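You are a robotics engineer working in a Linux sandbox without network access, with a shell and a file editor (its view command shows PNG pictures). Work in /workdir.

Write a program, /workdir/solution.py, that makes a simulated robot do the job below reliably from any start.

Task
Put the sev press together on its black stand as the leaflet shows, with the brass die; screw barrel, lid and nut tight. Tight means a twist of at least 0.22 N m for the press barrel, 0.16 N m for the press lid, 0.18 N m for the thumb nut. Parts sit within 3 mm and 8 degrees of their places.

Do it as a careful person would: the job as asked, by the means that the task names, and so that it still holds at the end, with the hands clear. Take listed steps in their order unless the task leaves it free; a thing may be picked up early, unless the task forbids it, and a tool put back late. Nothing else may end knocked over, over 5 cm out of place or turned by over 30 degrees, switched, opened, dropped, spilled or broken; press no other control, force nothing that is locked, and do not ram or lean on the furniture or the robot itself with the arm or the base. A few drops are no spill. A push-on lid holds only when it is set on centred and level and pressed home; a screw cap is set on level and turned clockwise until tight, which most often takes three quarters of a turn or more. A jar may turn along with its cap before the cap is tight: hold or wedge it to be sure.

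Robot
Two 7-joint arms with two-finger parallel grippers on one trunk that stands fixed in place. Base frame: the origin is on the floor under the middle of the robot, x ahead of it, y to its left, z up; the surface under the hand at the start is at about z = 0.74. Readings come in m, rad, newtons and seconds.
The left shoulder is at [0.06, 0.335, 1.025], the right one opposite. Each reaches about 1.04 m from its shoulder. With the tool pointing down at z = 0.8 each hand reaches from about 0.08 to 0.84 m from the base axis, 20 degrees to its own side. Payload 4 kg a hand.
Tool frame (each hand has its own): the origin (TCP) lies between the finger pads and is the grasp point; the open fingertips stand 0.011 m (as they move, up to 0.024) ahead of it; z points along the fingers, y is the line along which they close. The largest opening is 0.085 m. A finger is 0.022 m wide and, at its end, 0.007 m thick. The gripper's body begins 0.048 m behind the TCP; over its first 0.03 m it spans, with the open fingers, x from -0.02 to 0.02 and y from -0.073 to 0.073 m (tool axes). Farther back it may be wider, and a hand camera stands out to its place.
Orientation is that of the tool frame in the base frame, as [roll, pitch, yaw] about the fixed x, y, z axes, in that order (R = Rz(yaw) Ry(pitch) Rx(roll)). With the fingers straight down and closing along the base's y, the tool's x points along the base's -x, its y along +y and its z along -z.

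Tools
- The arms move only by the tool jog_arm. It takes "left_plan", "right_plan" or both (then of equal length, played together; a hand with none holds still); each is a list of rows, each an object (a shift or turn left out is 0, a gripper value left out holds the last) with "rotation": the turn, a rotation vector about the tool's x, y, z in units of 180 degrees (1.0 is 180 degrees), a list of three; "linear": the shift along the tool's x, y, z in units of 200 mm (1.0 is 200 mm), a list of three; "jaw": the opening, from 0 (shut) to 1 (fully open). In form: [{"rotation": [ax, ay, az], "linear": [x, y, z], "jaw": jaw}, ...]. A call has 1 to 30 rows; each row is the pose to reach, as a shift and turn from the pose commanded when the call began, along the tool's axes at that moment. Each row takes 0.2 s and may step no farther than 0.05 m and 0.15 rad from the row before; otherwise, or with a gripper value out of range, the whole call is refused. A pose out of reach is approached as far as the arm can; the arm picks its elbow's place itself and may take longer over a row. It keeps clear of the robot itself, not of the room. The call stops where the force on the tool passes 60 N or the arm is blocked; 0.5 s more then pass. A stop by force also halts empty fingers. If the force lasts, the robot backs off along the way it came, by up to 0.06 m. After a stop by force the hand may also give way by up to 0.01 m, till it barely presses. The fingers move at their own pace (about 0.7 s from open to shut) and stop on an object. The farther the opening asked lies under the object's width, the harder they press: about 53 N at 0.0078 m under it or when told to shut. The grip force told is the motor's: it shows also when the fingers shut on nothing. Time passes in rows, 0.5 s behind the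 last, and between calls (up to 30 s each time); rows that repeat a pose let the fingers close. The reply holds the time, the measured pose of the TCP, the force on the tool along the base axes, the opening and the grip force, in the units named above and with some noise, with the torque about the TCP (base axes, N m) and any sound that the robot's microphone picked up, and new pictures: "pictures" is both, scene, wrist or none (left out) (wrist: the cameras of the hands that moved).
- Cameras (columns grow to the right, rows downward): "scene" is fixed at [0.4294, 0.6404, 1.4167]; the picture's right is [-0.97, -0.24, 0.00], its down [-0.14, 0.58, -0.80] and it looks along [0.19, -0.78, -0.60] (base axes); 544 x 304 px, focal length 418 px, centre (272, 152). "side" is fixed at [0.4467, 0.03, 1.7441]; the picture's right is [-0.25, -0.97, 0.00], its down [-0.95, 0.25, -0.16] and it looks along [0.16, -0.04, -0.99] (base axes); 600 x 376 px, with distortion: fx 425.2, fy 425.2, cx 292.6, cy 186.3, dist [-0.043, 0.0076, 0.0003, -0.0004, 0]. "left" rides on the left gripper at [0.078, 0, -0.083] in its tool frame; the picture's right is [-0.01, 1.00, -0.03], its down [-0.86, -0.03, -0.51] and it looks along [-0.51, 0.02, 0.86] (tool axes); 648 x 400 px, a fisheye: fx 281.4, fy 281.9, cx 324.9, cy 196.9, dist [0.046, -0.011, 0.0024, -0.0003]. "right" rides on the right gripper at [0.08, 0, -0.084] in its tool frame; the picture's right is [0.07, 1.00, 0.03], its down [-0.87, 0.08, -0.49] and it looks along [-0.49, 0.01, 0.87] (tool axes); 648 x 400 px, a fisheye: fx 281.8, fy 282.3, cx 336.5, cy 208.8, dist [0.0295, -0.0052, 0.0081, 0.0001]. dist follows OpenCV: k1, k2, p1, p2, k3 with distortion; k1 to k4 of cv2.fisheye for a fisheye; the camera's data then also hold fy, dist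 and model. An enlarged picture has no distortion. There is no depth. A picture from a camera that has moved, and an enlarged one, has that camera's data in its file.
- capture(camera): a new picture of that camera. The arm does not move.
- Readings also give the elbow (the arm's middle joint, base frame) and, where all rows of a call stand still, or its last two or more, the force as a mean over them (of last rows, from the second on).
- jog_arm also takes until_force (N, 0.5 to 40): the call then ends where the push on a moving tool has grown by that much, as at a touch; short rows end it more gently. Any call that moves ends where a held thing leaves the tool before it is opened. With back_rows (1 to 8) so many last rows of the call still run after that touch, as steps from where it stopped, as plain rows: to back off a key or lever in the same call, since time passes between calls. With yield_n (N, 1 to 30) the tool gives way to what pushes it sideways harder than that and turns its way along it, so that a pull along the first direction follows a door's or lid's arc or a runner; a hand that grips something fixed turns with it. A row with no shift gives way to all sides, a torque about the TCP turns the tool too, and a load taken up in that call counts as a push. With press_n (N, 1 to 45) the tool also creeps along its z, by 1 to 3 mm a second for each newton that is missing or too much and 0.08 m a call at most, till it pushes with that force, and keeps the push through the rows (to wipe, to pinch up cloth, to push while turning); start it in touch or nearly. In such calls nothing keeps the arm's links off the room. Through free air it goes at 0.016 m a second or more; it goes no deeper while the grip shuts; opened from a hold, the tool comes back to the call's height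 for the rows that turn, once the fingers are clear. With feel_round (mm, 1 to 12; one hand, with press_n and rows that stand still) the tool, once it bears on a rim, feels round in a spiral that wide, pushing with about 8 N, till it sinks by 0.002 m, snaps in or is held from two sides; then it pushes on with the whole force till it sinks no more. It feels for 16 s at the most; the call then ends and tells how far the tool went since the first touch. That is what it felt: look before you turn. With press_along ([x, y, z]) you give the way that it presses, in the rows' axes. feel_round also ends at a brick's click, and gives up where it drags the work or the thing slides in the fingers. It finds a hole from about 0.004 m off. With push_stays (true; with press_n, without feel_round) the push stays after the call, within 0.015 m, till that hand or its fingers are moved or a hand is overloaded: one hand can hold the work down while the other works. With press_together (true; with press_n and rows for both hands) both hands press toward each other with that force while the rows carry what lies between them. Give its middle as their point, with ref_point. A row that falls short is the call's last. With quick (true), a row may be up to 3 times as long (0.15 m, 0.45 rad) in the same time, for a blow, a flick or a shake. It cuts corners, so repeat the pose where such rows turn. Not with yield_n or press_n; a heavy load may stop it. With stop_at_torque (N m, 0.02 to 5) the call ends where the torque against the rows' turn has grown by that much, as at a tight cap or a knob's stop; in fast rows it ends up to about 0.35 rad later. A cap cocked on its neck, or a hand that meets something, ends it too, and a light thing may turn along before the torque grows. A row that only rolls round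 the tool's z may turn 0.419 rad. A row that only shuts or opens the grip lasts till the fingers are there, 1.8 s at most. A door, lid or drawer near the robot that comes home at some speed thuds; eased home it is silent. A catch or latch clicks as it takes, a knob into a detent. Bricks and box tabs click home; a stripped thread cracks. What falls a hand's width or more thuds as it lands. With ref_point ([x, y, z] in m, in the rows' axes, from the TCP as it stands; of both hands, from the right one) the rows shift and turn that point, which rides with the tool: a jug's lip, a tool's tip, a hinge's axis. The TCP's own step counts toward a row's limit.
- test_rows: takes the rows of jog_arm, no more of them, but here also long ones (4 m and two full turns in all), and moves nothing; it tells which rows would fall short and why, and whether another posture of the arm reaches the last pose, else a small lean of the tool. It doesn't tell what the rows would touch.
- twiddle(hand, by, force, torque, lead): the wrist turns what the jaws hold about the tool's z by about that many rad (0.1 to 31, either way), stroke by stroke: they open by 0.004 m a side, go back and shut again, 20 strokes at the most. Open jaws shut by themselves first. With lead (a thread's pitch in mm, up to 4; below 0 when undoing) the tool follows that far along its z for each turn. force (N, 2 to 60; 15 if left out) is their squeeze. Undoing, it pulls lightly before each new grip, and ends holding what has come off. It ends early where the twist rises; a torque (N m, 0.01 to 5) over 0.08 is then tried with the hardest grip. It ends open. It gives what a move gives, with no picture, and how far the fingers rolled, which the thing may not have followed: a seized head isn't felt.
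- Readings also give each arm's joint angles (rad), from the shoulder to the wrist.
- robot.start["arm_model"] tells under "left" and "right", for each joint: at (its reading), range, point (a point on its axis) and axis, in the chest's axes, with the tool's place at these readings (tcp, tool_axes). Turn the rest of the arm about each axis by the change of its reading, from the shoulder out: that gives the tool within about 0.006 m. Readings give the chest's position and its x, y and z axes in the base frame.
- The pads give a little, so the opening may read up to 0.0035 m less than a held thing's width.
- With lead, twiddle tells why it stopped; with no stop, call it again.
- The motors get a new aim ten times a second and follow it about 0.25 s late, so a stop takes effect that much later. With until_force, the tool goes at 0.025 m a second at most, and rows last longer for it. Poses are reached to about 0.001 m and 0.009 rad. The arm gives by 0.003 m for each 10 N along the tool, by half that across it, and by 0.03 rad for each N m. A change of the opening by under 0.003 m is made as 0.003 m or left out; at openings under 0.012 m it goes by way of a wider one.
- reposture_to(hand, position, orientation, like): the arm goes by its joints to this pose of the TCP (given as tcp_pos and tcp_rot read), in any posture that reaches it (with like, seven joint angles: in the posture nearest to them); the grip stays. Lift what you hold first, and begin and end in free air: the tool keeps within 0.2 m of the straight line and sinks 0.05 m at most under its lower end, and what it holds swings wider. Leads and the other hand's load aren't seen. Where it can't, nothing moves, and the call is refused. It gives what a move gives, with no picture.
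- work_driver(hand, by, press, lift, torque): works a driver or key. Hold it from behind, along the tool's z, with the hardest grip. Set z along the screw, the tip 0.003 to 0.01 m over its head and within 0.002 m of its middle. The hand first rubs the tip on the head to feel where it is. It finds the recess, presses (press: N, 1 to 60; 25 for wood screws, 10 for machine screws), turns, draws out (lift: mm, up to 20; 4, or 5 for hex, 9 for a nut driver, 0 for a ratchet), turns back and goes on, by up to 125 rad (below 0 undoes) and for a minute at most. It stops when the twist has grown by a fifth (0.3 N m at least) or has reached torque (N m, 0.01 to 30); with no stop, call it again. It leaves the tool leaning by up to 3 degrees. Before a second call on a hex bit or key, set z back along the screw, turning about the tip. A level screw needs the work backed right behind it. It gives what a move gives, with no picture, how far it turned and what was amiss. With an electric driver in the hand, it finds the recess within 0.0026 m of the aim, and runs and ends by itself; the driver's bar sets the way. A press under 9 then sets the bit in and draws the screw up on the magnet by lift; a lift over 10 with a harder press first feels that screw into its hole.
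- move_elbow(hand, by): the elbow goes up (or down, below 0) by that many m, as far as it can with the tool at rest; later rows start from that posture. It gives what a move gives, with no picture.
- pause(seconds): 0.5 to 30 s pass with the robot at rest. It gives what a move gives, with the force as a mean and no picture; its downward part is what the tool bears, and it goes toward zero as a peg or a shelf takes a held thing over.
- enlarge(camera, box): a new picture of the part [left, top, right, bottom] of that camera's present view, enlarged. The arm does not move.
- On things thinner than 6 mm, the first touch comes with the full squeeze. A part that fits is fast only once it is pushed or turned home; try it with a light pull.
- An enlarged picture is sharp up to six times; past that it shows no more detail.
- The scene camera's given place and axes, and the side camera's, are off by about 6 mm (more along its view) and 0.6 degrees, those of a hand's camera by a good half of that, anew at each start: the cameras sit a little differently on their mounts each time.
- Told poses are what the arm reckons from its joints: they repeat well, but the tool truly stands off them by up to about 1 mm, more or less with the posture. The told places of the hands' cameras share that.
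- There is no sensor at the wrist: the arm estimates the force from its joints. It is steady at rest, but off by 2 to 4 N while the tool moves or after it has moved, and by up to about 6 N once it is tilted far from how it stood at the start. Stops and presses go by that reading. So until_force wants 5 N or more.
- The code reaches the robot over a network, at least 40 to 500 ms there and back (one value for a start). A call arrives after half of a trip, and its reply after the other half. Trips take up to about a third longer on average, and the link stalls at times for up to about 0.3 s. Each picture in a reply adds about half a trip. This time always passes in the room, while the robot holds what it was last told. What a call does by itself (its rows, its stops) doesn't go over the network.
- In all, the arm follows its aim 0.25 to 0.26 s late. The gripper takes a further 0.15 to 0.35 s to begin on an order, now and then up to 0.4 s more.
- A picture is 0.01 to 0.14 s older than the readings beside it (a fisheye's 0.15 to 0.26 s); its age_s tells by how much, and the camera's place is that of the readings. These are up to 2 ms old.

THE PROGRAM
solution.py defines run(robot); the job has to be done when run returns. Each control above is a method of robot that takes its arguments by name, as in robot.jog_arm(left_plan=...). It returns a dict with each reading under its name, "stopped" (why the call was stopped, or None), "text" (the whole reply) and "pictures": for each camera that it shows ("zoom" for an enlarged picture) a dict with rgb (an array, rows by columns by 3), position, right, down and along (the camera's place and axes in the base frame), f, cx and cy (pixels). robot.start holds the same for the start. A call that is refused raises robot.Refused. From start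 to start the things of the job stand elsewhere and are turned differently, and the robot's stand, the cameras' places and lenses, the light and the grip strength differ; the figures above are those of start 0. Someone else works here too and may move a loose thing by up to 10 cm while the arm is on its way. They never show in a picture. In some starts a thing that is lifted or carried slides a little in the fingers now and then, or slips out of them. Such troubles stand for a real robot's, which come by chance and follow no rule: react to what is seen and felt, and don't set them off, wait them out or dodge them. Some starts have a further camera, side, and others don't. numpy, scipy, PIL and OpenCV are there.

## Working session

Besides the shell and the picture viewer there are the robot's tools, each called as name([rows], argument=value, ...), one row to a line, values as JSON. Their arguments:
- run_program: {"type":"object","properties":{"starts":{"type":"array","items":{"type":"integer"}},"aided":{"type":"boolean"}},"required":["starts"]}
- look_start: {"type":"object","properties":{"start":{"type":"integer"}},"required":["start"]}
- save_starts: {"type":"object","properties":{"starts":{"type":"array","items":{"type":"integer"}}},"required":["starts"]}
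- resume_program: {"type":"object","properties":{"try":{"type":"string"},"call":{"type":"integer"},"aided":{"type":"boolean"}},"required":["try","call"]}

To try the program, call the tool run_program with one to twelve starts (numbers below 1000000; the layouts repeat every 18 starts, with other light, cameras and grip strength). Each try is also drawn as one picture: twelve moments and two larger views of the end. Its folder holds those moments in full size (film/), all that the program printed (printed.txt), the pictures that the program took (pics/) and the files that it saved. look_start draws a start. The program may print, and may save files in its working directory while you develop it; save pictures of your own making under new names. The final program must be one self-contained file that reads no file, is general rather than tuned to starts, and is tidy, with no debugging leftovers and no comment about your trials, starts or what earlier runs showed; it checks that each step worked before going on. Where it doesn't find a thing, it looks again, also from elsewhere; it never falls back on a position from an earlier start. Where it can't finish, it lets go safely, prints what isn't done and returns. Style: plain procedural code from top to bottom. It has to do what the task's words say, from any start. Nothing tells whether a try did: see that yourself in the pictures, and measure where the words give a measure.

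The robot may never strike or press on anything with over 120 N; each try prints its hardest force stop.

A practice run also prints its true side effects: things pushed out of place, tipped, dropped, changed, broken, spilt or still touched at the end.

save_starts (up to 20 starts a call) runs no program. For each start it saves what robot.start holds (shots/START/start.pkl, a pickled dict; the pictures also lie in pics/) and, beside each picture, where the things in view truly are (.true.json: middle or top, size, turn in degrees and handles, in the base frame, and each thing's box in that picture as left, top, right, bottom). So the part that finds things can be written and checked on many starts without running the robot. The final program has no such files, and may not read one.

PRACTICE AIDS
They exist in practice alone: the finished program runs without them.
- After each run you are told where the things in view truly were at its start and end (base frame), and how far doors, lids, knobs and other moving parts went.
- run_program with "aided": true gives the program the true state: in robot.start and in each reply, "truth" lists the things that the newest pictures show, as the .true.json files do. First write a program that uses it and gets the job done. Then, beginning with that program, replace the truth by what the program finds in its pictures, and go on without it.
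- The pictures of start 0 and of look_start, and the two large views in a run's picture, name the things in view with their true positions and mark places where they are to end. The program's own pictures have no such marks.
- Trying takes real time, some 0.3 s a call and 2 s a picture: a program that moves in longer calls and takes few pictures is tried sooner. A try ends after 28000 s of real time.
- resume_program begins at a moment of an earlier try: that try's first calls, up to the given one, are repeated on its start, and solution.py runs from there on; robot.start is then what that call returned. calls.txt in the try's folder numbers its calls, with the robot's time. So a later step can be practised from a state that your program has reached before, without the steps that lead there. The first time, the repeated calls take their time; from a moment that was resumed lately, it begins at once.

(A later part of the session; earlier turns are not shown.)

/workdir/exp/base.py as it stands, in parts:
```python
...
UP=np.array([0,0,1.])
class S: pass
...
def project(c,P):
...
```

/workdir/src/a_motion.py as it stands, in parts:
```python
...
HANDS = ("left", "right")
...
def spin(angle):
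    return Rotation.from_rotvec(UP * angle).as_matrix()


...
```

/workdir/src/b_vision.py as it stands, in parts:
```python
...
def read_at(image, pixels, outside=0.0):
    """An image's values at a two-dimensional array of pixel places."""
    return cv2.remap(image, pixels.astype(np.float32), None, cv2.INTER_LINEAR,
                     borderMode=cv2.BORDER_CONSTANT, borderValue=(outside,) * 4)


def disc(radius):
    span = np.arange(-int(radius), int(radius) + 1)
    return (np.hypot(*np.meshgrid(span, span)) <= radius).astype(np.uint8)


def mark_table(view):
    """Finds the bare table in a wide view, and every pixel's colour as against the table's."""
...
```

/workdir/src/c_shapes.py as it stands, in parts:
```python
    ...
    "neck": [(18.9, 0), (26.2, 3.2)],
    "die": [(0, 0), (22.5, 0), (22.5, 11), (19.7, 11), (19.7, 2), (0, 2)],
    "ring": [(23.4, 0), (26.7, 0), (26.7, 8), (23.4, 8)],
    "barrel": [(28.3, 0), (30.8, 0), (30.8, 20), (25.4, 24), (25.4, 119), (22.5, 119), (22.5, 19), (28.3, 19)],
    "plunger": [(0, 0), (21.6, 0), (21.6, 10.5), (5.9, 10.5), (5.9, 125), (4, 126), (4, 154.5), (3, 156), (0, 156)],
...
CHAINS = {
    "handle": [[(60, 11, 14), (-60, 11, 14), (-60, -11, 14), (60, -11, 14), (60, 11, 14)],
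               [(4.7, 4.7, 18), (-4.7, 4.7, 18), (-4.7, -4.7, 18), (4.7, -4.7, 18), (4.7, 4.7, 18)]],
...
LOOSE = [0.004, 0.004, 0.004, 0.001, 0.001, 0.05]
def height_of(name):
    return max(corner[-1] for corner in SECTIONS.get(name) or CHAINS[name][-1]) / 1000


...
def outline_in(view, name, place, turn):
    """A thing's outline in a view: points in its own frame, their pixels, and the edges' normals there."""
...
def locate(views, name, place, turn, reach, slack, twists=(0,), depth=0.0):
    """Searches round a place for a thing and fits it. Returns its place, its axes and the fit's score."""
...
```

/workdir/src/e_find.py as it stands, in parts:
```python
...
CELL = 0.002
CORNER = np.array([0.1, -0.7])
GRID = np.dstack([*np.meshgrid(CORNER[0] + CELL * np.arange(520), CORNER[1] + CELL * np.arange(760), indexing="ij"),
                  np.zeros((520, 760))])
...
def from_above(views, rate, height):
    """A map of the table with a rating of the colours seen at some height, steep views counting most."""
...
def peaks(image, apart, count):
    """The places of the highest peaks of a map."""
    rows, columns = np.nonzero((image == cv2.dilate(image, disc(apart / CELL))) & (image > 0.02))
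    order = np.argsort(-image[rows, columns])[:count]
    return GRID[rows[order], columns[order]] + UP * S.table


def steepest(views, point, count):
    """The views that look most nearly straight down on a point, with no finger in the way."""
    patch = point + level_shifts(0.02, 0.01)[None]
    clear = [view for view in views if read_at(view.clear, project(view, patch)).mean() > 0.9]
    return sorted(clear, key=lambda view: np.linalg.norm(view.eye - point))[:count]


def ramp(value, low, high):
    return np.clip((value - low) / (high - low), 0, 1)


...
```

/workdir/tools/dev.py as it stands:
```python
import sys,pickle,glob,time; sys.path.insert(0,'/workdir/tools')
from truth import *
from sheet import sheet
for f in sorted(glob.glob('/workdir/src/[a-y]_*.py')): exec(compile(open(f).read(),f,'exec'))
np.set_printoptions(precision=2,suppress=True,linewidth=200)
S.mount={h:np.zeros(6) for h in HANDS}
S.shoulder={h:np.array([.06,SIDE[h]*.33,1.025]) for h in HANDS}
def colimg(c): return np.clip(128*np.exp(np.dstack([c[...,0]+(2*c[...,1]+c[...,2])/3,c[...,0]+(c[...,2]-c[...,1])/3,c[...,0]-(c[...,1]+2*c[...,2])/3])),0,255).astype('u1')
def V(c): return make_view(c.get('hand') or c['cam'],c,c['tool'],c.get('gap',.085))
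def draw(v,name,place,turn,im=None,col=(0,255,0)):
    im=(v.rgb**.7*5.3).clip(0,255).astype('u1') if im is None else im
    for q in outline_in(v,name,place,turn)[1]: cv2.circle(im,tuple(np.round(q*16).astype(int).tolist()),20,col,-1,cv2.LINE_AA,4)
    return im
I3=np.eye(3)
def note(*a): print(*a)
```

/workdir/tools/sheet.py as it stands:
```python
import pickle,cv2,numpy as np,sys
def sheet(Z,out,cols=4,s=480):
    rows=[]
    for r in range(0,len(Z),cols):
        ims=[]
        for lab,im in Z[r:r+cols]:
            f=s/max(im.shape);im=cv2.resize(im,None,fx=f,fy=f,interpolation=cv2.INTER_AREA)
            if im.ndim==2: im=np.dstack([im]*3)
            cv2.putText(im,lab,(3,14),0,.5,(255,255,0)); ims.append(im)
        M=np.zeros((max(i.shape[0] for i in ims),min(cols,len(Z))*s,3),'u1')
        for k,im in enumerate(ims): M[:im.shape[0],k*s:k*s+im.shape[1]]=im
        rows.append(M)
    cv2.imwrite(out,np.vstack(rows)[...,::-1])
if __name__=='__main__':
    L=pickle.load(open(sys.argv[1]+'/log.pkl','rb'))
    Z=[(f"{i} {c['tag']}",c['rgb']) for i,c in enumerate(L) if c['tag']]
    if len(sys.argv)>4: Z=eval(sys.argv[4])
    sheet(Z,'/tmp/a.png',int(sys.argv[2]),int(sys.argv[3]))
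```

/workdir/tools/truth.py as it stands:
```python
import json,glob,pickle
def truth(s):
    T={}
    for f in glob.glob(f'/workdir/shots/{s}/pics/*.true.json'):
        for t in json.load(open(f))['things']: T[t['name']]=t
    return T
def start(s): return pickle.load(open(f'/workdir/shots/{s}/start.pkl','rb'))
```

View /tmp/a.png

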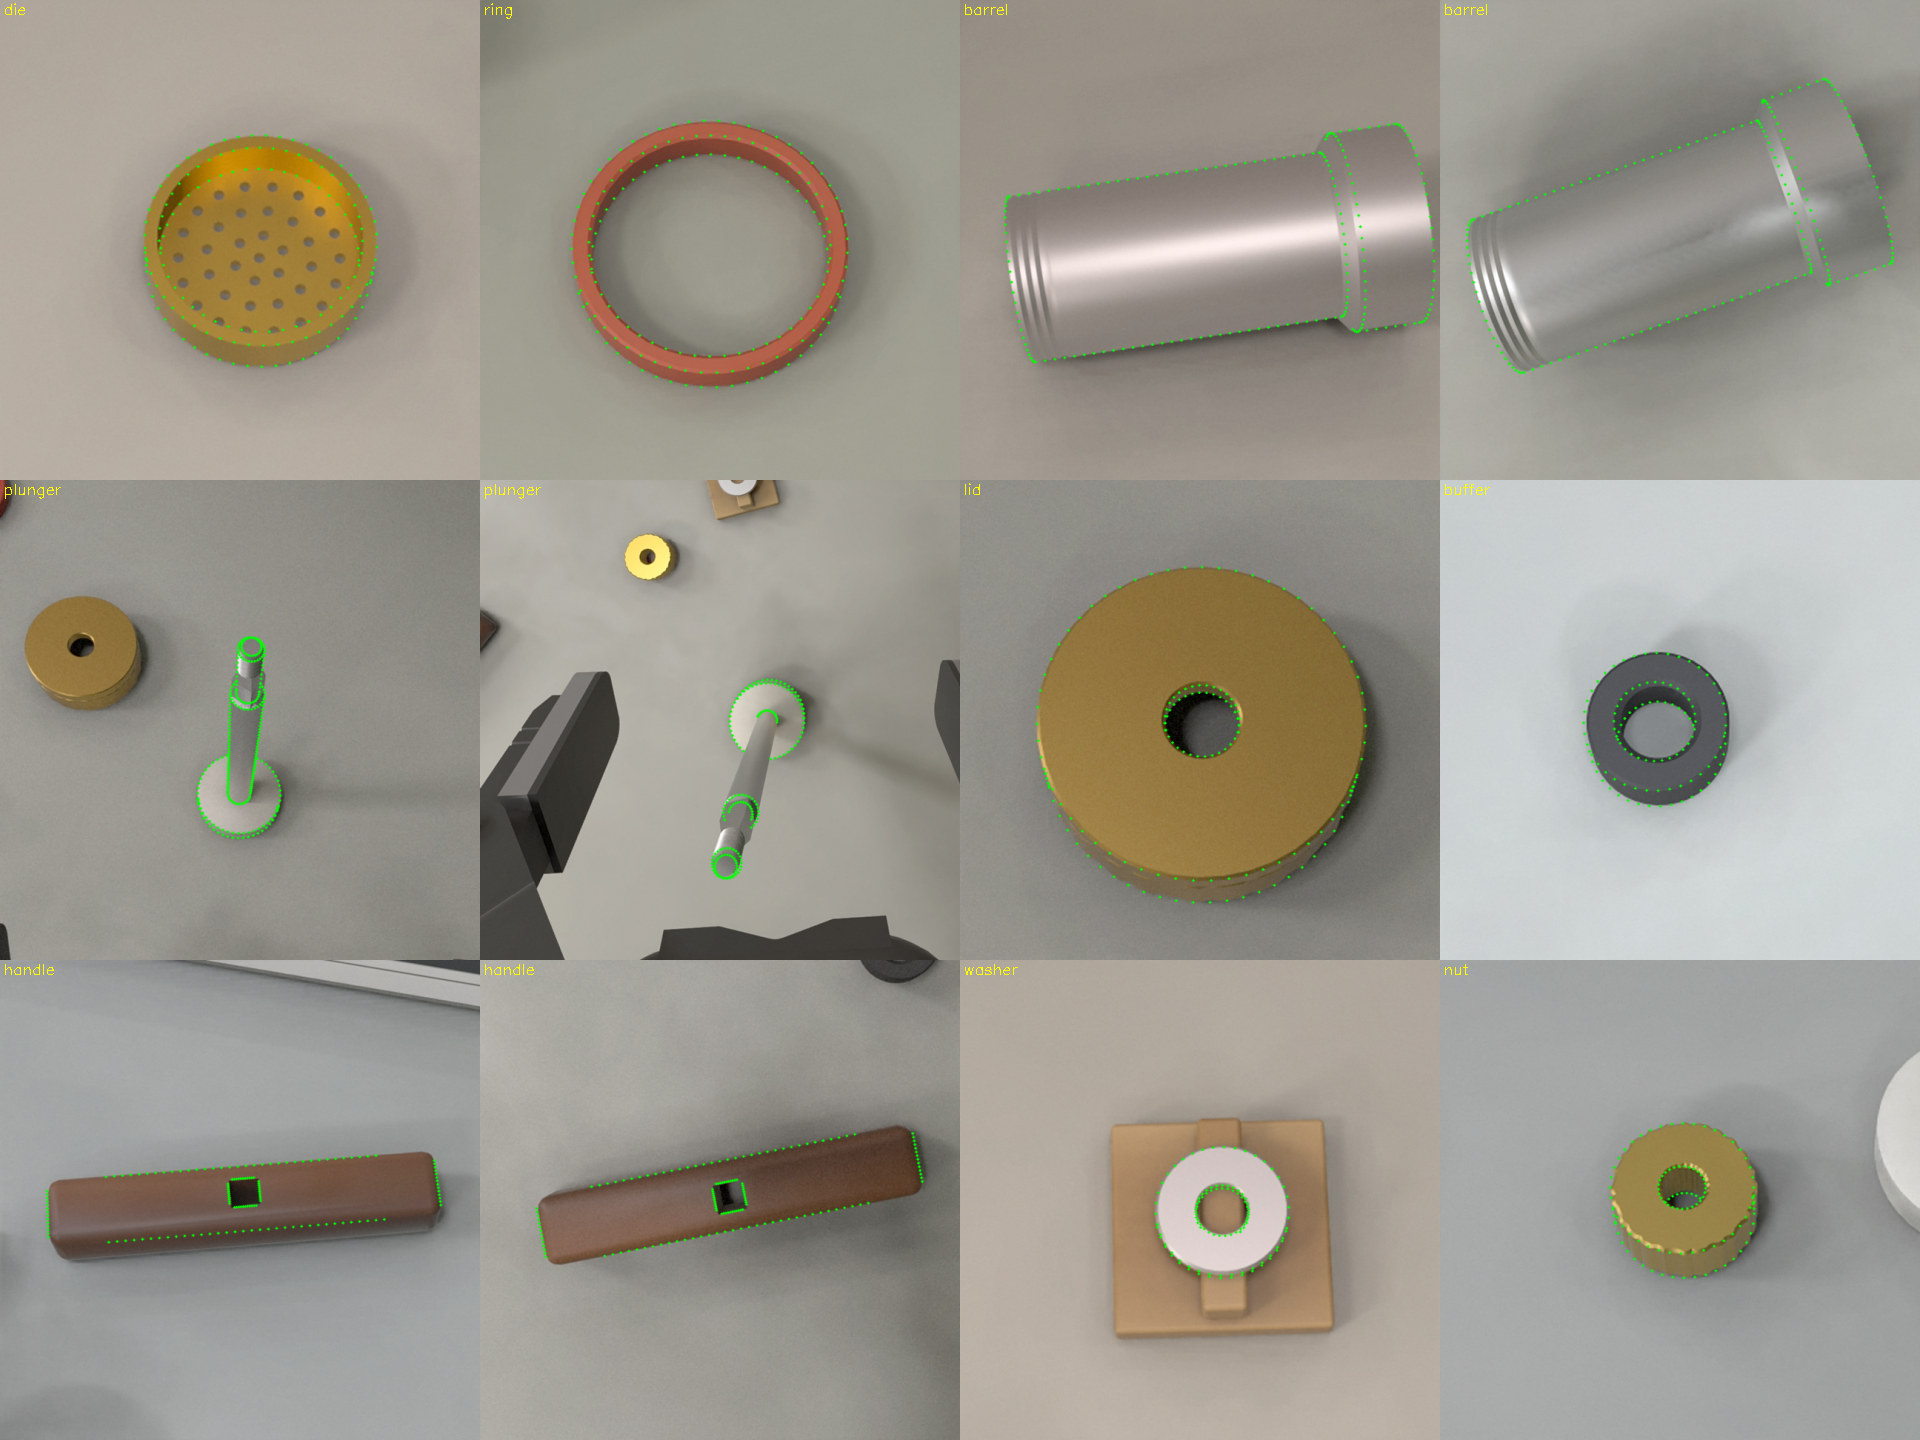

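```bash
cd /workdir && sed -n '/^def grasp/,$p' exp/base.py | head -90; grep -n "^def " exp/base.py; cat exp/e4.py exp/e7.py exp/e8.py exp/e9.py; python - <<'E'
exec(open('tools/dev.py').read())
m=start(0)['arm_model']['left']; print(np.array(m['range']).T, np.array(m['point']), np.array(m['axis']))
L=pickle.load(open('runs/019_start14/log.pkl','rb')); D=pickle.load(open('tools/cal.pkl','rb'))
for h in HANDS: S.mount[h]=D[14,h][0]
neck=D[14,'left'][1]; Z=[]
for c in L:
    if c['tag']=='survey':
        v=V(c); u=project(v,neck-UP*.04).astype(int); im=np.pad((v.rgb**.6*9.1).clip(0,255).astype('u1'),((90,90),(90,90),(0,0)))[u[1]+20:u[1]+160,u[0]+20:u[0]+160]
        if im.size: Z.append(('',cv2.resize(im,None,fx=3,fy=3,interpolation=cv2.INTER_CUBIC)))
sheet(Z,'/tmp/a.png',4,380)
E
```

```text
7:def begin(robot):
9:def note(r):
13:def pose(h):
15:def down(psi=0.,tilt=0.):
18:def rows_to(h,way,step=0.045,turn=0.14,jaw=None):
26:def plan(h,ps,jaw=None):
32:def move(h,*way,jaw=None,step=0.045,turn=0.14,**kw):
38:def jog(h,rows,**kw): return note(S.robot.jog_arm(**{h+'_plan':rows},**kw))
39:def grip(h,w,n=1): return jog(h,[{'jaw':float(np.clip(w/0.085,0,1))}]*n)
40:def show(h,tag=''):
43:def project(c,P):
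53:def keep(tag,cam,c):
57:def capture(cam,tag=''):
62:def camnow(cam):
70:def zoom(cam,P,rad,tag=''):
76:def dump(): pickle.dump(S.log,open('log.pkl','wb'))
77:def T(n): return np.array(S.truth[n]['centre'])
79:def lean(h,P,t,d=0):
81:def sh(h,tag=''):
84:def tr(h,*names):
87:def move(h,*way,jaw=None,step=0.045,turn=0.14,**kw):
93:def exact(h,p,R):
97:def tip(g): return np.interp(g,[0,.025,.045,.06,.07,.085],[.024,.0233,.0214,.0184,.0158,.0105])
99:def cmd(h):
102:def rows_to(h,way,step=0.045,turn=0.14):
110:def plan(h,ps,jaw=None):
116:def move(h,*way,jaw=None,step=0.045,turn=0.14,**kw):
124:def exact(h,p,R):
130:def ROT(a): return Rot.from_euler('z',a).as_matrix()
131:def hand(head,t=0): return down(head+np.pi,-t)
132:def dirv(a): return np.array([np.cos(a),np.sin(a),0])
133:def arc(h,C,ang,dz=0,dturn=.12,**kw):
136:def tq(h,C,tag=''):
140:def pick(h,n,gz,t,w,squeeze=.005,low=None,R=None,fly=.97):
149:def put(h,n,off,C,t,above,R=None,below=.006):
153:def screw(h,n,C,t,w,pitch,squeeze=.005,tq0=.4,N=16):
def run(robot):
    begin(robot); h='left'; n='press barrel'
    neck=np.array([0.692,-0.0595,0.822]); tr('right',n)
    move('right',(neck+[0,0,.15],hand(.4,.2)),([.45,-.4,1.05],hand(0,0)))
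    D=T(n); top=np.radians(156); R=hand(top+np.pi,0.05)
    move(h,([.5,.3,1.0],R),(D+[0,0,.1],R),(D+[0,0,.01],R),jaw=.075); sh(h)
    grip(h,.044); sh(h,'grip'); tr(h,n); zoom(h,D,.08,'g')
    F=np.array([.42,.15,D[2]]); top2=-1.7; R2=hand(top2+np.pi,.05)
    move(h,(D+[0,0,.12],R),(F+[0,0,.12],R2),(F+[0,0,.02],R2)); sh(h); tr(h,n)
    move(h,(F,R2),step=.002,until_force=6); sh(h,'set')
    grip(h,.075); move(h,(F+[0,0,.12],R2)); tr(h,n); note(robot.pause(seconds=2)); tr(h,n)
    D=T(n); top2=np.radians(S.truth[n]['yaw']); ax=dirv(top2)*np.cos(.05)-UP*np.sin(.05)
    G=D+ax*.022; a=np.radians(43); R=hand(top2,-a); p=G-R[:,2]*.008
    move(h,(G+[0,0,.15],hand(0,0)),(G+[0,0,.15],hand(top2,0)),(p+[0,0,.08],R),(p,R)); show(h,'at')
    grip(h,.044); sh(h,'grip'); tr(h,n); zoom(h,G+ax*.04,.04,'held'); zoom('scene',G+[0,-.05,.05],.2,'g'); zoom('side',G+[0,-.05,.05],.2,'g')
    p0,R0=pose(h); off=R0.T@(T(n)-ax*.0595-p0)
    t=np.pi/2+.05-a
    move(h,(p+[0,0,.15],R),(p+[.1,0,.28],hand(top2,t*.3))); show(h)
    R=lean(h,neck,t); p=neck-R@off
    move(h,(p+[0,0.05,.1],R),(p+[0,0,.04],R)); exact(h,p+[0,0,.015],R); show(h); tr(h,n); zoom(h,neck+[0,0,.134],.04,'over'); zoom('scene',neck+[0,0,.06],.12,'over')
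    print(pose(h)[0]+pose(h)[1]@off)
    move(h,(p+[0,0,-.02],R),step=.0015,until_force=7); sh(h,'down'); tr(h,n,'sealing ring');zoom(h,neck+[0,0,.12],.04,'down'); zoom('scene',neck+[0,0,.06],.12,'down')
    print(pose(h)[0]+pose(h)[1]@off)
    dump()
def run(robot):
    begin(robot); h='left'; tr(h); tr('side')
    grip(h,.07); p,R=pose(h); move(h,(p+UP*.06,R),([.3,.45,1.05],hand(.3)))
    h='right'; C=np.array([0.692,-0.0595,0.83]); R=lean(h,C,.55)
    move(h,(C+UP*.16,R)); capture(h); zoom(h,C+UP*.1,.04,'barrel')
    n='press plunger'; off=pick(h,n,.108,.55,.012,.007); put(h,n,off,C,.55,.105,below=.012); grip(h,.04); move(h,(pose(h)[0]+UP*.06,R)); tr(h,n); zoom(h,C+UP*.12,.035,'in'); zoom('scene',C+UP*.13,.04,'in')
    n='press lid'; off=pick(h,n,.002,.55,.059); put(h,n,off,C+UP*.088,.55,.072)
    screw(h,[n],C+UP*.1,.55,.059,.003); move(h,(pose(h)[0]+UP*.07,pose(h)[1]),(C+UP*.19,R)); tr(h,n,'press plunger'); zoom(h,C+UP*.12,.035,'in'); zoom('scene',C+UP*.13,.04,'in')
    dump()
def run(robot):
    begin(robot); h='right'; tr(h); tr('side')
    C=np.array([0.692,-0.060,0.936])
    n='rubber buffer'; off=pick(h,n,.002,.4,.026,fly=1.02); put(h,n,off,C,.4,.055); grip(h,.04); move(h,(pose(h)[0]+UP*.065,pose(h)[1])); tr(h,n); zoom(h,C+UP*.02,.035,'in')
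    n='press handle'; off=pick(h,n,.002,.6,.022,R=hand(np.radians(25),.6),fly=1.02); put(h,n,off,C+UP*.02,.6,.035,R=hand(-.2,.6)); zoom('scene',C+UP*.03,.05,'on')
    for k in range(6):
        r=arc(h,C,.25,dturn=.05,press_n=4,press_along=(cmd(h)[1].T@-UP).tolist()); tq(h,C,'turn');tr(h,n,'press plunger')
    grip(h,.036); move(h,(pose(h)[0]+UP*.04,pose(h)[1]),(C+UP*.09,lean(h,C,.55))); tr(h,n); zoom(h,C+UP*.04,.06,'in');zoom('scene',C+UP*.03,.05,'on')
    move(h,([.45,-.4,1.05],hand(0,0)))
    h='left'
    n='steel washer'; off=pick(h,n,-.005,.45,.024,.004,fly=1.02); put(h,n,off,C+UP*.036,.45,.02); grip(h,.04); move(h,(pose(h)[0]+UP*.04,pose(h)[1])); tr(h,n); zoom(h,C+UP*.04,.025,'in');zoom('scene',C+UP*.03,.05,'on')
    dump()
def run(robot):
    begin(robot); h='left'; n='thumb nut'; t0=time.time()
    C=np.array([0.692,-0.0605,0.964]); p0,R0=pose(h); p0[2]=1.0055; back=.8
    for k in range(24):
        q=C+ROT(-.9)@(p0-C)-UP*k*.00033
        move(h,(q,ROT(-.9)@R0)); arc(h,C,1.8); grip(h,.019); e=pose(h)[0]-cmd(h)[0]
        r=arc(h,C,-1.8,dz=-.00033,stop_at_torque=.35); tq(h,C,'turn');print(e*1e3); tq('right',C,'      hold');tr(h,n)
        if r['stopped']: break
        grip(h,.038)
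    for k in range(10):
        arc(h,C,-.025); tq(h,C,'more');tq('right',C,'      hold');tr(h,n,'press plunger')
    grip(h,.04); move(h,(pose(h)[0]+UP*.05,pose(h)[1])); grip('right',.045); tr(h,n,'press handle','press plunger','press lid','steel washer'); print(time.time()-t0)
    dump()
[[-3.05 -2.2  -3.05  0.03 -3.05 -2.04 -3.05]
 [ 3.05  2.2   3.05  2.53  3.05  2.04  3.05]] [[ 0.06  0.33 -0.13]
 [ 0.06  0.34  0.  ]
 [ 0.13  0.34  0.2 ]
 [ 0.2   0.33  0.4 ]
 [ 0.36  0.2   0.35]
 [ 0.44  0.14  0.33]
 [ 0.44  0.14  0.16]] [[ 0.    0.   -1.  ]
 [ 0.03  1.    0.  ]
 [ 0.35 -0.01  0.94]
 [ 0.57  0.79 -0.2 ]
 [ 0.77 -0.61 -0.21]
 [ 0.62  0.78  0.  ]
 [ 0.   -0.   -1.  ]]
```

View /tmp/a.png

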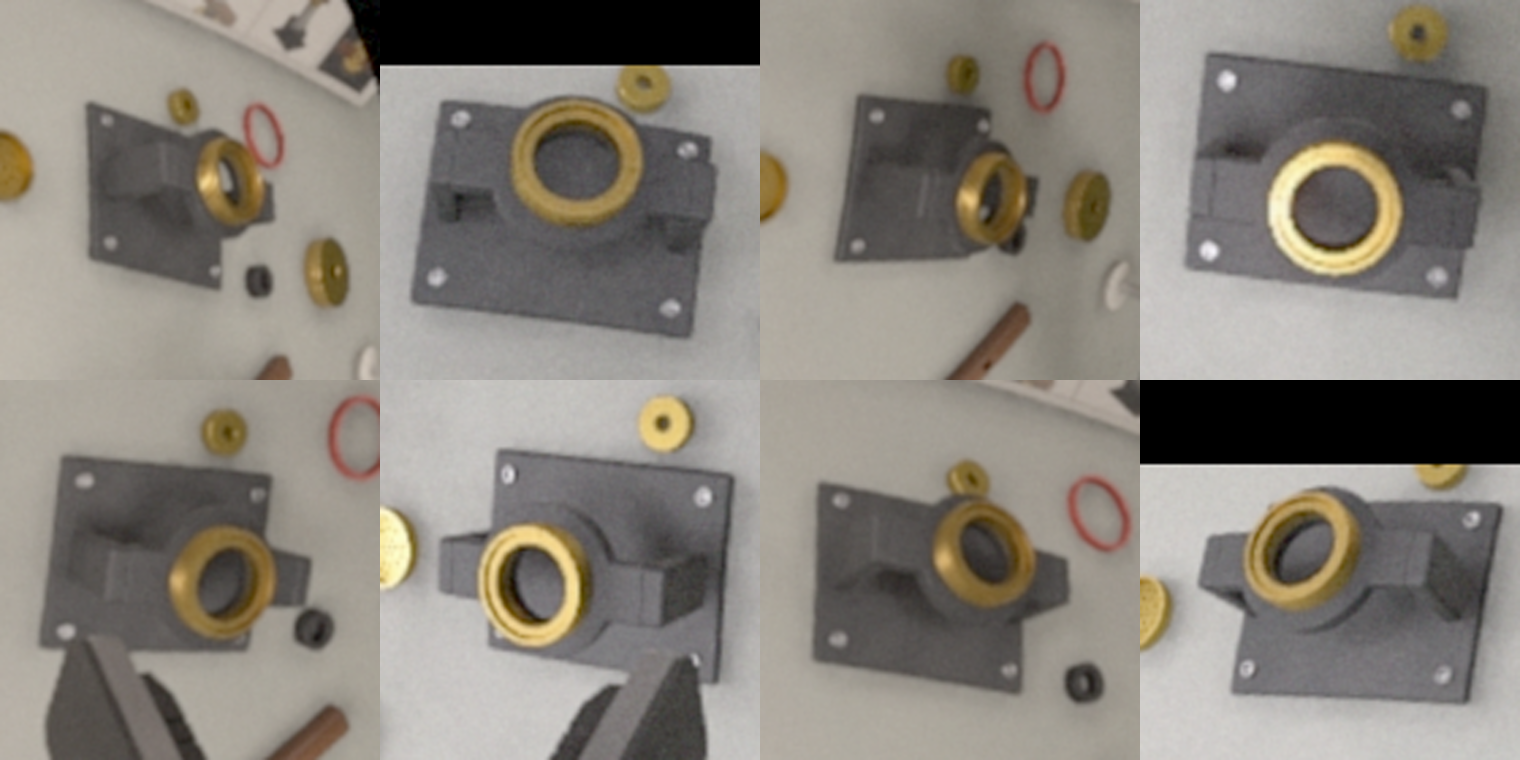

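```bash
cd /workdir && sed -n '133,175p' exp/base.py; cat exp/s1.py | head -20; python - <<'E'
exec(open('tools/dev.py').read())
L=pickle.load(open('runs/018_start3/log.pkl','rb')); print([(c['tag'],c.get('cam')) for c in L], L[0].keys())
for k,v in truth(3).items(): print(k,v['centre'],v['size'])
E
```

```text
def arc(h,C,ang,dz=0,dturn=.12,**kw):
    p,R=cmd(h); n=int(np.ceil(abs(ang)/dturn))
    return move(h,*[(C+ROT(ang*k/n)@(p-C)+UP*dz*k/n,ROT(ang*k/n)@R) for k in range(1,n+1)],**kw)
def tq(h,C,tag=''):
    r=S.r; F=np.array(r[h+'_ft_force']); M=np.array(r[h+'_torque'])+np.cross(pose(h)[0]-C,F)
    extra=[l[:110] for l in r['text'].split('\n') if not l.startswith(('left_','right_','chest','t:','left joints','right joints'))]
    print(tag,'z %.1f yaw %.2f'%(r[h+'_tcp_pos'][2]*1e3,r[h+'_tcp_rot'][2]),'F',F,'Mz %.2f'%M[2],r[h+'_finger_gap'],r[h+'_grip_force'],extra or '')
def pick(h,n,gz,t,w,squeeze=.005,low=None,R=None,fly=.97):
    "grip so that lowest pad corner is gz above the part's foot"
    D=T(n); D[2]=S.truth[n]['foot_top_z'][0]; R=lean(h,D,t) if R is None else R
    corner=R[:,2]*tip(w)-R[:,0]*.011; fw=np.cross(R[:,1],-UP); 
    p=D+UP*gz-corner-fw*max(.003,.011-t*.018)
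    move(h,(pose(h)[0]*[1,1,0]+UP*fly,cmd(h)[1]),(p*[1,1,0]+UP*fly,R),(p+UP*.04,R),jaw=w+.014); exact(h,p,R); grip(h,w-squeeze); sh(h,'grip '+n)
    off=pose(h)[1].T@(D-pose(h)[0]); move(h,(p+UP*.03,R)); capture(h); zoom(h,pose(h)[0]+R@off+UP*(gz+.01),max(.03,w*.7),'held')
    D=T(n); D[2]-=S.truth[n]['size'][2]/2; print('off',off*1e3, pose(h)[1].T@(D-pose(h)[0])*1e3)
    return off
def put(h,n,off,C,t,above,R=None,below=.006):
    R=lean(h,C,t) if R is None else R; p=C-R@off; q=pose(h)[0]; q[2]=p[2]+above+.015
    move(h,(q,cmd(h)[1]),(p+UP*(above+.015),R)); exact(h,p+UP*above,R); show(h,'above'); tr(h,n); zoom(h,C+UP*(above+.01),.04,'above')
    move(h,(p-UP*below,R),step=.003,until_force=7); sh(h,'down'); print('foot',pose(h)[0]+pose(h)[1]@off); tr(h,n); zoom(h,C+UP*.01,.04,'down')
def screw(h,n,C,t,w,pitch,squeeze=.005,tq0=.4,N=16):
    p0,R0=pose(h); CMD[h]=(p0,R0); z=0
    for k in range(N):
        a=-1.6 if k else -.8
        r=arc(h,C,a,press_n=4,press_along=(cmd(h)[1].T@-UP).tolist(),stop_at_torque=tq0); tq(h,C,'turn');tr(h,*n)
        if r['stopped']: break
        grip(h,w+.012); p0[2]=pose(h)[0][2]
        move(h,(C+ROT(-.8)@(p0-C),ROT(-.8)@R0)); arc(h,C,1.6); grip(h,w-squeeze); CMD[h]=pose(h)
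    for k in range(3):
        arc(h,C,-.025); tq(h,C,'more');tr(h,*n)
    grip(h,w+.012)
import pickle,time
def run(robot):
    t0=time.time()
    S.robot=robot; S.read=robot.start
    S.shoulder={h:np.array(robot.start['chest position'])+robot.start['arm_model'][h]['point'][1] for h in HANDS}
    S.aim={h:tool(h) for h in HANDS}
    for h in HANDS:
        pose=np.array([.42,SIDE[h]*.3,1.06,0,.25])
        try:
            r=call('reposture_to',hand=h,position=pose[:3].tolist(),orientation=Rotation.from_matrix(axes(*pose[3:])).as_euler('xyz').tolist(),like=[0,.2,-.3,1.6,0,1.1,0])
            print(h,r['t'],r[h+'_joint angles'],r[h+'_tcp_pos'],r['stopped']); S.aim[h]=(pose[:3],axes(*pose[3:]))
        except robot.Refused as e: print('REF',h,e); return
    L=[]
    for x,y in((.45,.39),(.68,.39),(.68,.16),(.45,.16)):
        P={'left':np.array([x,y,1.05,0,.25]),'right':np.array([x,y-.42,1.05,0,.25])}
        W={h:steps(pose_of(h),[P[h]]) for h in HANDS}; n=max(map(len,W.values()))+1
        W={h:W[h]+[P[h]]*(n-len(W[h])) for h in HANDS}
        r=call('jog_arm',**{h+'_plan':rows_for(h,W[h],.085) for h in HANDS},pictures='wrist')
        for h in HANDS:
            S.aim[h]=(P[h][:3],axes(*P[h][3:])); c=dict(r['pictures'][h]); c['hand']=h; c['tool']=tool(h); L.append(c)Traceback (most recent call last):
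  File "<stdin>", line 2, in <module>
KeyError: 'tag'
```

```bash
cd /workdir && python - <<'E'
s=open('src/c_shapes.py').read()
s=s.replace('[(60, 11, 14), (-60, 11, 14), (-60, -11, 14), (60, -11, 14), (60, 11, 14)]','[(11, 60, 14), (-11, 60, 14), (-11, -60, 14), (11, -60, 14), (11, 60, 14)]')
s=s.replace('(28.3, 0), (30.8, 0), (30.8, 20), (25.4, 24), (25.4, 119), (22.5, 119), (22.5, 19), (28.3, 19)','(28, 0), (30.6, 0), (30.6, 20), (25.2, 24), (25.2, 119), (22.5, 119), (22.5, 19), (28, 19)')
s=s.replace('(19.7, 11), (19.7, 2)','(19.8, 11), (19.8, 2)')
open('src/c_shapes.py','w').write(s)
E
cat > src/f_parts.py <<'E'


# ---------------------------------------------------------------- finding the parts

def brass(view):
    _, red, yellow = cv2.split(view.colour)
    return ramp(yellow - abs(red), 0.03, 0.2)


def reddish(view):
    _, red, yellow = cv2.split(view.colour)
    return ramp(red - 0.6 * abs(yellow), 0.04, 0.14)


def plain(view):
    light, red, yellow = cv2.split(view.colour)
    return (1 - view.bare) * ramp(light, -0.6, -0.3) * ramp(np.hypot(red, yellow), 0.2, 0.1)


# For each part: its colour, and the ways it may rest, the usual one first. Such a stance is the
# tilt about the part's y, the height of its middle, and its size seen from above along x and y.
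QUARTER = np.pi / 2
LOOKS = {
    "die": (brass, [(0, 0.0055, 0.045, 0.045), (np.pi, 0.0055, 0.045, 0.045), (QUARTER, 0.0225, 0.014, 0.045)]),
    "ring": (reddish, [(0, 0.004, 0.056, 0.056)]),
    "barrel": (plain, [(1.625, 0.0283, 0.125, 0.056), (0, 0.0595, 0.062, 0.062), (np.pi, 0.0595, 0.062, 0.062)]),
    "plunger": (plain, [(0, 0.078, 0.044, 0.044), (1.69, 0.0133, 0.16, 0.018)]),
    "lid": (brass, [(0, 0.009, 0.059, 0.059), (np.pi, 0.009, 0.059, 0.059), (QUARTER, 0.0294, 0.02, 0.059)]),
    "buffer": (black, [(0, 0.007, 0.026, 0.026), (QUARTER, 0.0129, 0.016, 0.026)]),
    "handle": (reddish, [(0, 0.009, 0.024, 0.122), (QUARTER, 0.011, 0.02, 0.122)]),
    "washer": (plain, [(0, 0.015, 0.024, 0.024), (0, 0.001, 0.024, 0.024)]),
    "nut": (brass, [(0, 0.006, 0.028, 0.028), (QUARTER, 0.0137, 0.014, 0.028)]),
}


def tilted(tilt):
    return Rotation.from_rotvec([0, tilt, 0]).as_matrix()


def outside(offsets, size, twist):
    """How far some offsets from a part's middle lie outside its footprint, a bar with round ends."""
    radius = min(size) / 2
    return np.linalg.norm(np.maximum(abs(offsets @ spin(twist))[..., :2] - np.array(size) / 2 + radius, 0), axis=-1) - radius


def colour_share(views, colour, name, place, turn):
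    """How much of a part's body has the colour that it should have."""
    shares = []
    for view in views:
        pixels = outline_in(view, name, place, turn)[1]
        reach = 0.002 * view.lens["f"] / np.linalg.norm(place - view.eye)
        shares.append(read_at(cv2.dilate(colour(view), disc(reach)), pixels[None]).mean() if len(pixels) else 0)
    return np.mean(shares)


def candidates(views, name, stance):
    """Things that may be this part in this stance."""
    colour, (tilt, height, *size) = LOOKS[name][0], stance
    seen = from_above(views, colour, height if height < 0.07 else 0.01)
    offsets = GRID[:101, :101] - GRID[50, 50]
    twists = np.arange(0, np.pi, 0.1) if size[0] != size[1] else [0]
    ratings = []
    for twist in twists:
        off = outside(offsets, size, twist)
        body, surround = off < 0, abs(off - 0.007) < 0.004
        ratings.append(cv2.filter2D(seen, -1, body / body.sum() - surround / surround.sum()))
    found = []
    for spot in peaks(np.max(ratings, 0), 0.025, 8 if len(twists) == 1 else 3):
        row, column = np.round((spot[:2] - CORNER) / CELL).astype(int)
        turn = spin(twists[np.argmax([rating[row, column] for rating in ratings])]) @ tilted(tilt)
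        near = steepest(views, spot, 4)
        tries = [0] if len(twists) == 1 else [end + off for end in (0, np.pi) for off in (-0.12, -0.06, 0, 0.06, 0.12)]
        if near:
            foot = spot + UP * height - turn[:, 2] * height_of(name) / 2
            place, turn, score = locate(near, name, foot, turn, 0.01, LOOSE, tries)
            found.append(SimpleNamespace(name=name, stance=stance, place=place, turn=turn, score=score,
                                         share=colour_share(near, colour, name, place, turn),rating=np.max(ratings, 0)[row,column]))
    return found
E
cat >> tools/dev.py <<'E'
NM={'fine sev die':'die','sealing ring':'ring','press barrel':'barrel','press plunger':'plunger','press lid':'lid','rubber buffer':'buffer','press handle':'handle','steel washer':'washer','thumb nut':'nut'}
MN={v:k for k,v in NM.items()}
def load_survey(s):
    D=pickle.load(open('/workdir/tools/cal.pkl','rb'))
    L=pickle.load(open(glob.glob(f'/workdir/runs/01[89]_start{s}/log.pkl')[0],'rb'))
    S.table=truth(s)['press lid']['foot_top_z'][0]
    for h in HANDS: S.mount[h]=D[s,h][0] if (s,h) in D else np.zeros(6)
    vs=[V(c) for c in L if c.get('tag','survey')=='survey'][:8]
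    for v in vs: mark_table(v)
    return vs
ALL=list(range(18))+[20,21,22,23]
E
cat > /tmp/t7.py <<'E'
exec(open('tools/dev.py').read())
R={n:[] for n in MN}
for s in ALL:
    vs=load_survey(s); T=truth(s)
    for n in MN:
        if MN[n] not in T: continue
        t0=time.time(); cs=candidates(vs,n,LOOKS[n][1][0]); dt=time.time()-t0
        def who(c):
            m=c.place+c.turn[:,2]*height_of(n)/2; k=min(T,key=lambda k:np.hypot(*(T[k]['centre']-m)[:2])); d=np.hypot(*(T[k]['centre']-m)[:2]); return (k if d<.02 else '?'),d
        cs.sort(key=lambda c:-c.score*c.share)
        g=[c for c in cs if who(c)[0]==MN[n]][:1]; b=[c for c in cs if who(c)[0] not in(MN[n],) and not(n=='nut' and 'knurl' in who(c)[0])][:1]
        R[n].append((s,[(round(c.score,2),round(c.share,2),round(c.rating,2),round(who(c)[1]*1e3)) for c in g],[(round(c.score,2),round(c.share,2),round(c.rating,2),who(c)[0][-8:]) for c in b],dt))
for n in R:
    print(n,'t',np.mean([r[3] for r in R[n]]).round(1),'maxerr',max(r[1][0][3] for r in R[n] if r[1]))
    print('  worst true:',' | '.join(f"{r[0]} "+(' '.join(map(str,r[1][0])) if r[1] else 'NONE') for r in sorted(R[n],key=lambda r:r[1][0][0]*r[1][0][1] if r[1] else 0)[:6]))
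    print('  best false:',' | '.join(f"{r[0]} "+' '.join(map(str,r[2][0])) for r in sorted([r for r in R[n] if r[2]],key=lambda r:-r[2][0][0]*r[2][0][1])[:5]))
    print('  wrong first:',[r[0] for r in R[n] if r[2] and (not r[1] or r[2][0][0]*r[2][0][1]>r[1][0][0]*r[1][0][1])])
E
time python /tmp/t7.py
```

```text
die t 1.2 maxerr 5
  worst true: 5 0.61 0.81 0.91 5 | 9 0.65 0.82 0.87 3 | 2 0.71 0.83 0.92 1 | 16 0.78 0.82 0.52 0 | 4 0.71 0.91 0.9 2 | 1 0.73 0.9 0.97 3
  best false: 11 0.41 0.96 0.44 ress lid | 5 0.39 0.96 0.44 ress lid | 13 0.41 0.91 0.47 ress lid | 17 0.41 0.91 0.44 ress lid | 15 0.4 0.91 0.43 ress lid
  wrong first: []
ring t 1.2 maxerr 5
  worst true: 2 0.79 0.89 0.38 1 | 10 0.84 0.89 0.37 4 | 1 0.8 0.95 0.42 2 | 3 0.84 0.91 0.35 5 | 0 0.8 0.99 0.41 2 | 6 0.8 0.99 0.4 5
  best false: 14 0.8 0.64 0.79 bbon die | 0 0.72 0.68 0.8 bbon die | 13 0.76 0.62 0.77 bbon die | 8 0.68 0.68 0.81 bbon die | 20 0.75 0.6 0.76 bbon die
  wrong first: []
barrel t 1.8 maxerr 8
  worst true: 0 NONE | 2 NONE | 3 NONE | 4 NONE | 5 NONE | 7 NONE
  best false: 17 0.3 0.7 0.51 ? | 8 0.36 0.53 0.64 ? | 2 0.26 0.71 0.55 ? | 23 0.38 0.47 0.58 ? | 14 0.38 0.46 0.62 ?
  wrong first: [0, 2, 3, 4, 5, 7, 8, 10, 11, 13, 14, 15, 16, 20, 21, 23]
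plunger t 1.3 maxerr 14
  worst true: 7 NONE | 13 NONE | 15 NONE | 11 0.15 0.73 0.55 14 | 6 0.39 0.82 0.64 4 | 2 0.43 0.84 0.57 4
  best false: 16 0.35 0.63 0.63 star die | 8 0.32 0.65 0.71 ? | 9 0.33 0.57 0.55 star die | 7 0.3 0.62 0.59 star die | 21 0.32 0.54 0.61 ing ring
  wrong first: [7, 13, 15]
lid t 1.2 maxerr 6
  worst true: 6 0.61 0.85 0.87 4 | 10 0.69 0.86 0.86 5 | 1 0.78 0.89 0.92 2 | 9 0.82 0.85 0.95 4 | 3 0.8 0.89 0.9 6 | 0 0.81 0.89 0.89 1
  best false: 20 0.31 0.91 0.42 ? | 17 0.42 0.55 0.69  sev die | 22 0.38 0.57 0.64  sev die | 10 0.26 0.78 0.35 ? | 15 0.39 0.52 0.7  sev die
  wrong first: []
buffer t 0.9 maxerr 7
  worst true: 2 0.58 0.81 0.85 2 | 5 0.56 0.87 0.81 7 | 4 0.57 0.9 0.86 1 | 10 0.65 0.92 0.9 6 | 1 0.67 0.91 0.93 1 | 6 0.7 0.88 0.84 3
  best false: 17 0.31 1.0 0.51 ? | 16 0.3 1.0 0.54 ? | 22 0.3 1.0 0.63 ? | 20 0.32 0.84 0.55 ? | 13 0.28 0.93 0.54 ?
  wrong first: []
handle t 1.5 maxerr 6
  worst true: 2 0.39 0.68 0.82 2 | 6 0.55 0.7 0.72 5 | 4 0.6 0.85 0.91 5 | 10 0.73 0.79 0.73 5 | 15 0.85 0.77 0.79 1 | 11 0.79 0.86 0.86 2
  best false: 0 0.28 0.9 0.58 ? | 2 0.3 0.66 0.44 ? | 9 0.31 0.63 0.39 ? | 1 0.19 0.87 0.51 ? | 6 0.24 0.66 0.51 ?
  wrong first: []
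washer t 0.9 maxerr 7
  worst true: 1 NONE | 2 NONE | 4 NONE | 9 NONE | 13 NONE | 20 NONE
  best false: 13 0.56 0.72 0.75 ? | 16 0.36 0.96 0.59 ? | 3 0.36 0.86 0.74 ? | 9 0.32 0.93 0.74 ? | 21 0.32 0.92 0.56 ?
  wrong first: [1, 2, 4, 9, 13, 20]
nut t 1.0 maxerr 8
  worst true: 2 0.47 0.62 0.43 3 | 6 0.53 0.79 0.52 5 | 5 0.49 0.86 0.79 8 | 4 0.63 0.82 0.91 2 | 0 0.59 0.89 0.91 2 | 7 0.7 0.79 0.76 2
  best false: 23 0.84 0.98 0.97 ? | 20 0.82 0.97 0.96 ? | 22 0.8 0.96 0.98 ? | 9 0.84 0.91 0.94 ? | 11 0.78 0.95 0.94 ?
  wrong first: [0, 2, 5, 9, 10, 11, 12, 13, 14, 23]
real	4m9.516s
user	4m7.060s
sys	0m3.744s
```

```bash
cd /workdir && cat > /tmp/t8.py <<'E'
exec(open('tools/dev.py').read())
Z=[]
for s in (13,15,20):
    vs=load_survey(s); T=truth(s)
    for h in(.015,.028):
        m=from_above(vs,plain,h); Z.append((f'{s} {h}',(m[::-1,::-1]*255).astype('u1').copy()))
    H=np.zeros(GRID.shape[:2]); alive=np.ones(H.shape,bool)
    for h in np.arange(.004,.2,.008):
        for v in vs: alive&=read_at(v.bare*v.clear,project(v,GRID+UP*(S.table+h)))<.5
        H[alive]=h+.004
    Z.append(('hull',cv2.applyColorMap((np.sqrt(H/.2)[::-1,::-1]*255).astype('u1'),cv2.COLORMAP_TURBO)[...,::-1].copy()))
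sheet(Z,'/tmp/a.png',3,640)
E
time python /tmp/t8.py
```

```text
real	0m18.083s
user	0m17.801s
sys	0m1.146s
```

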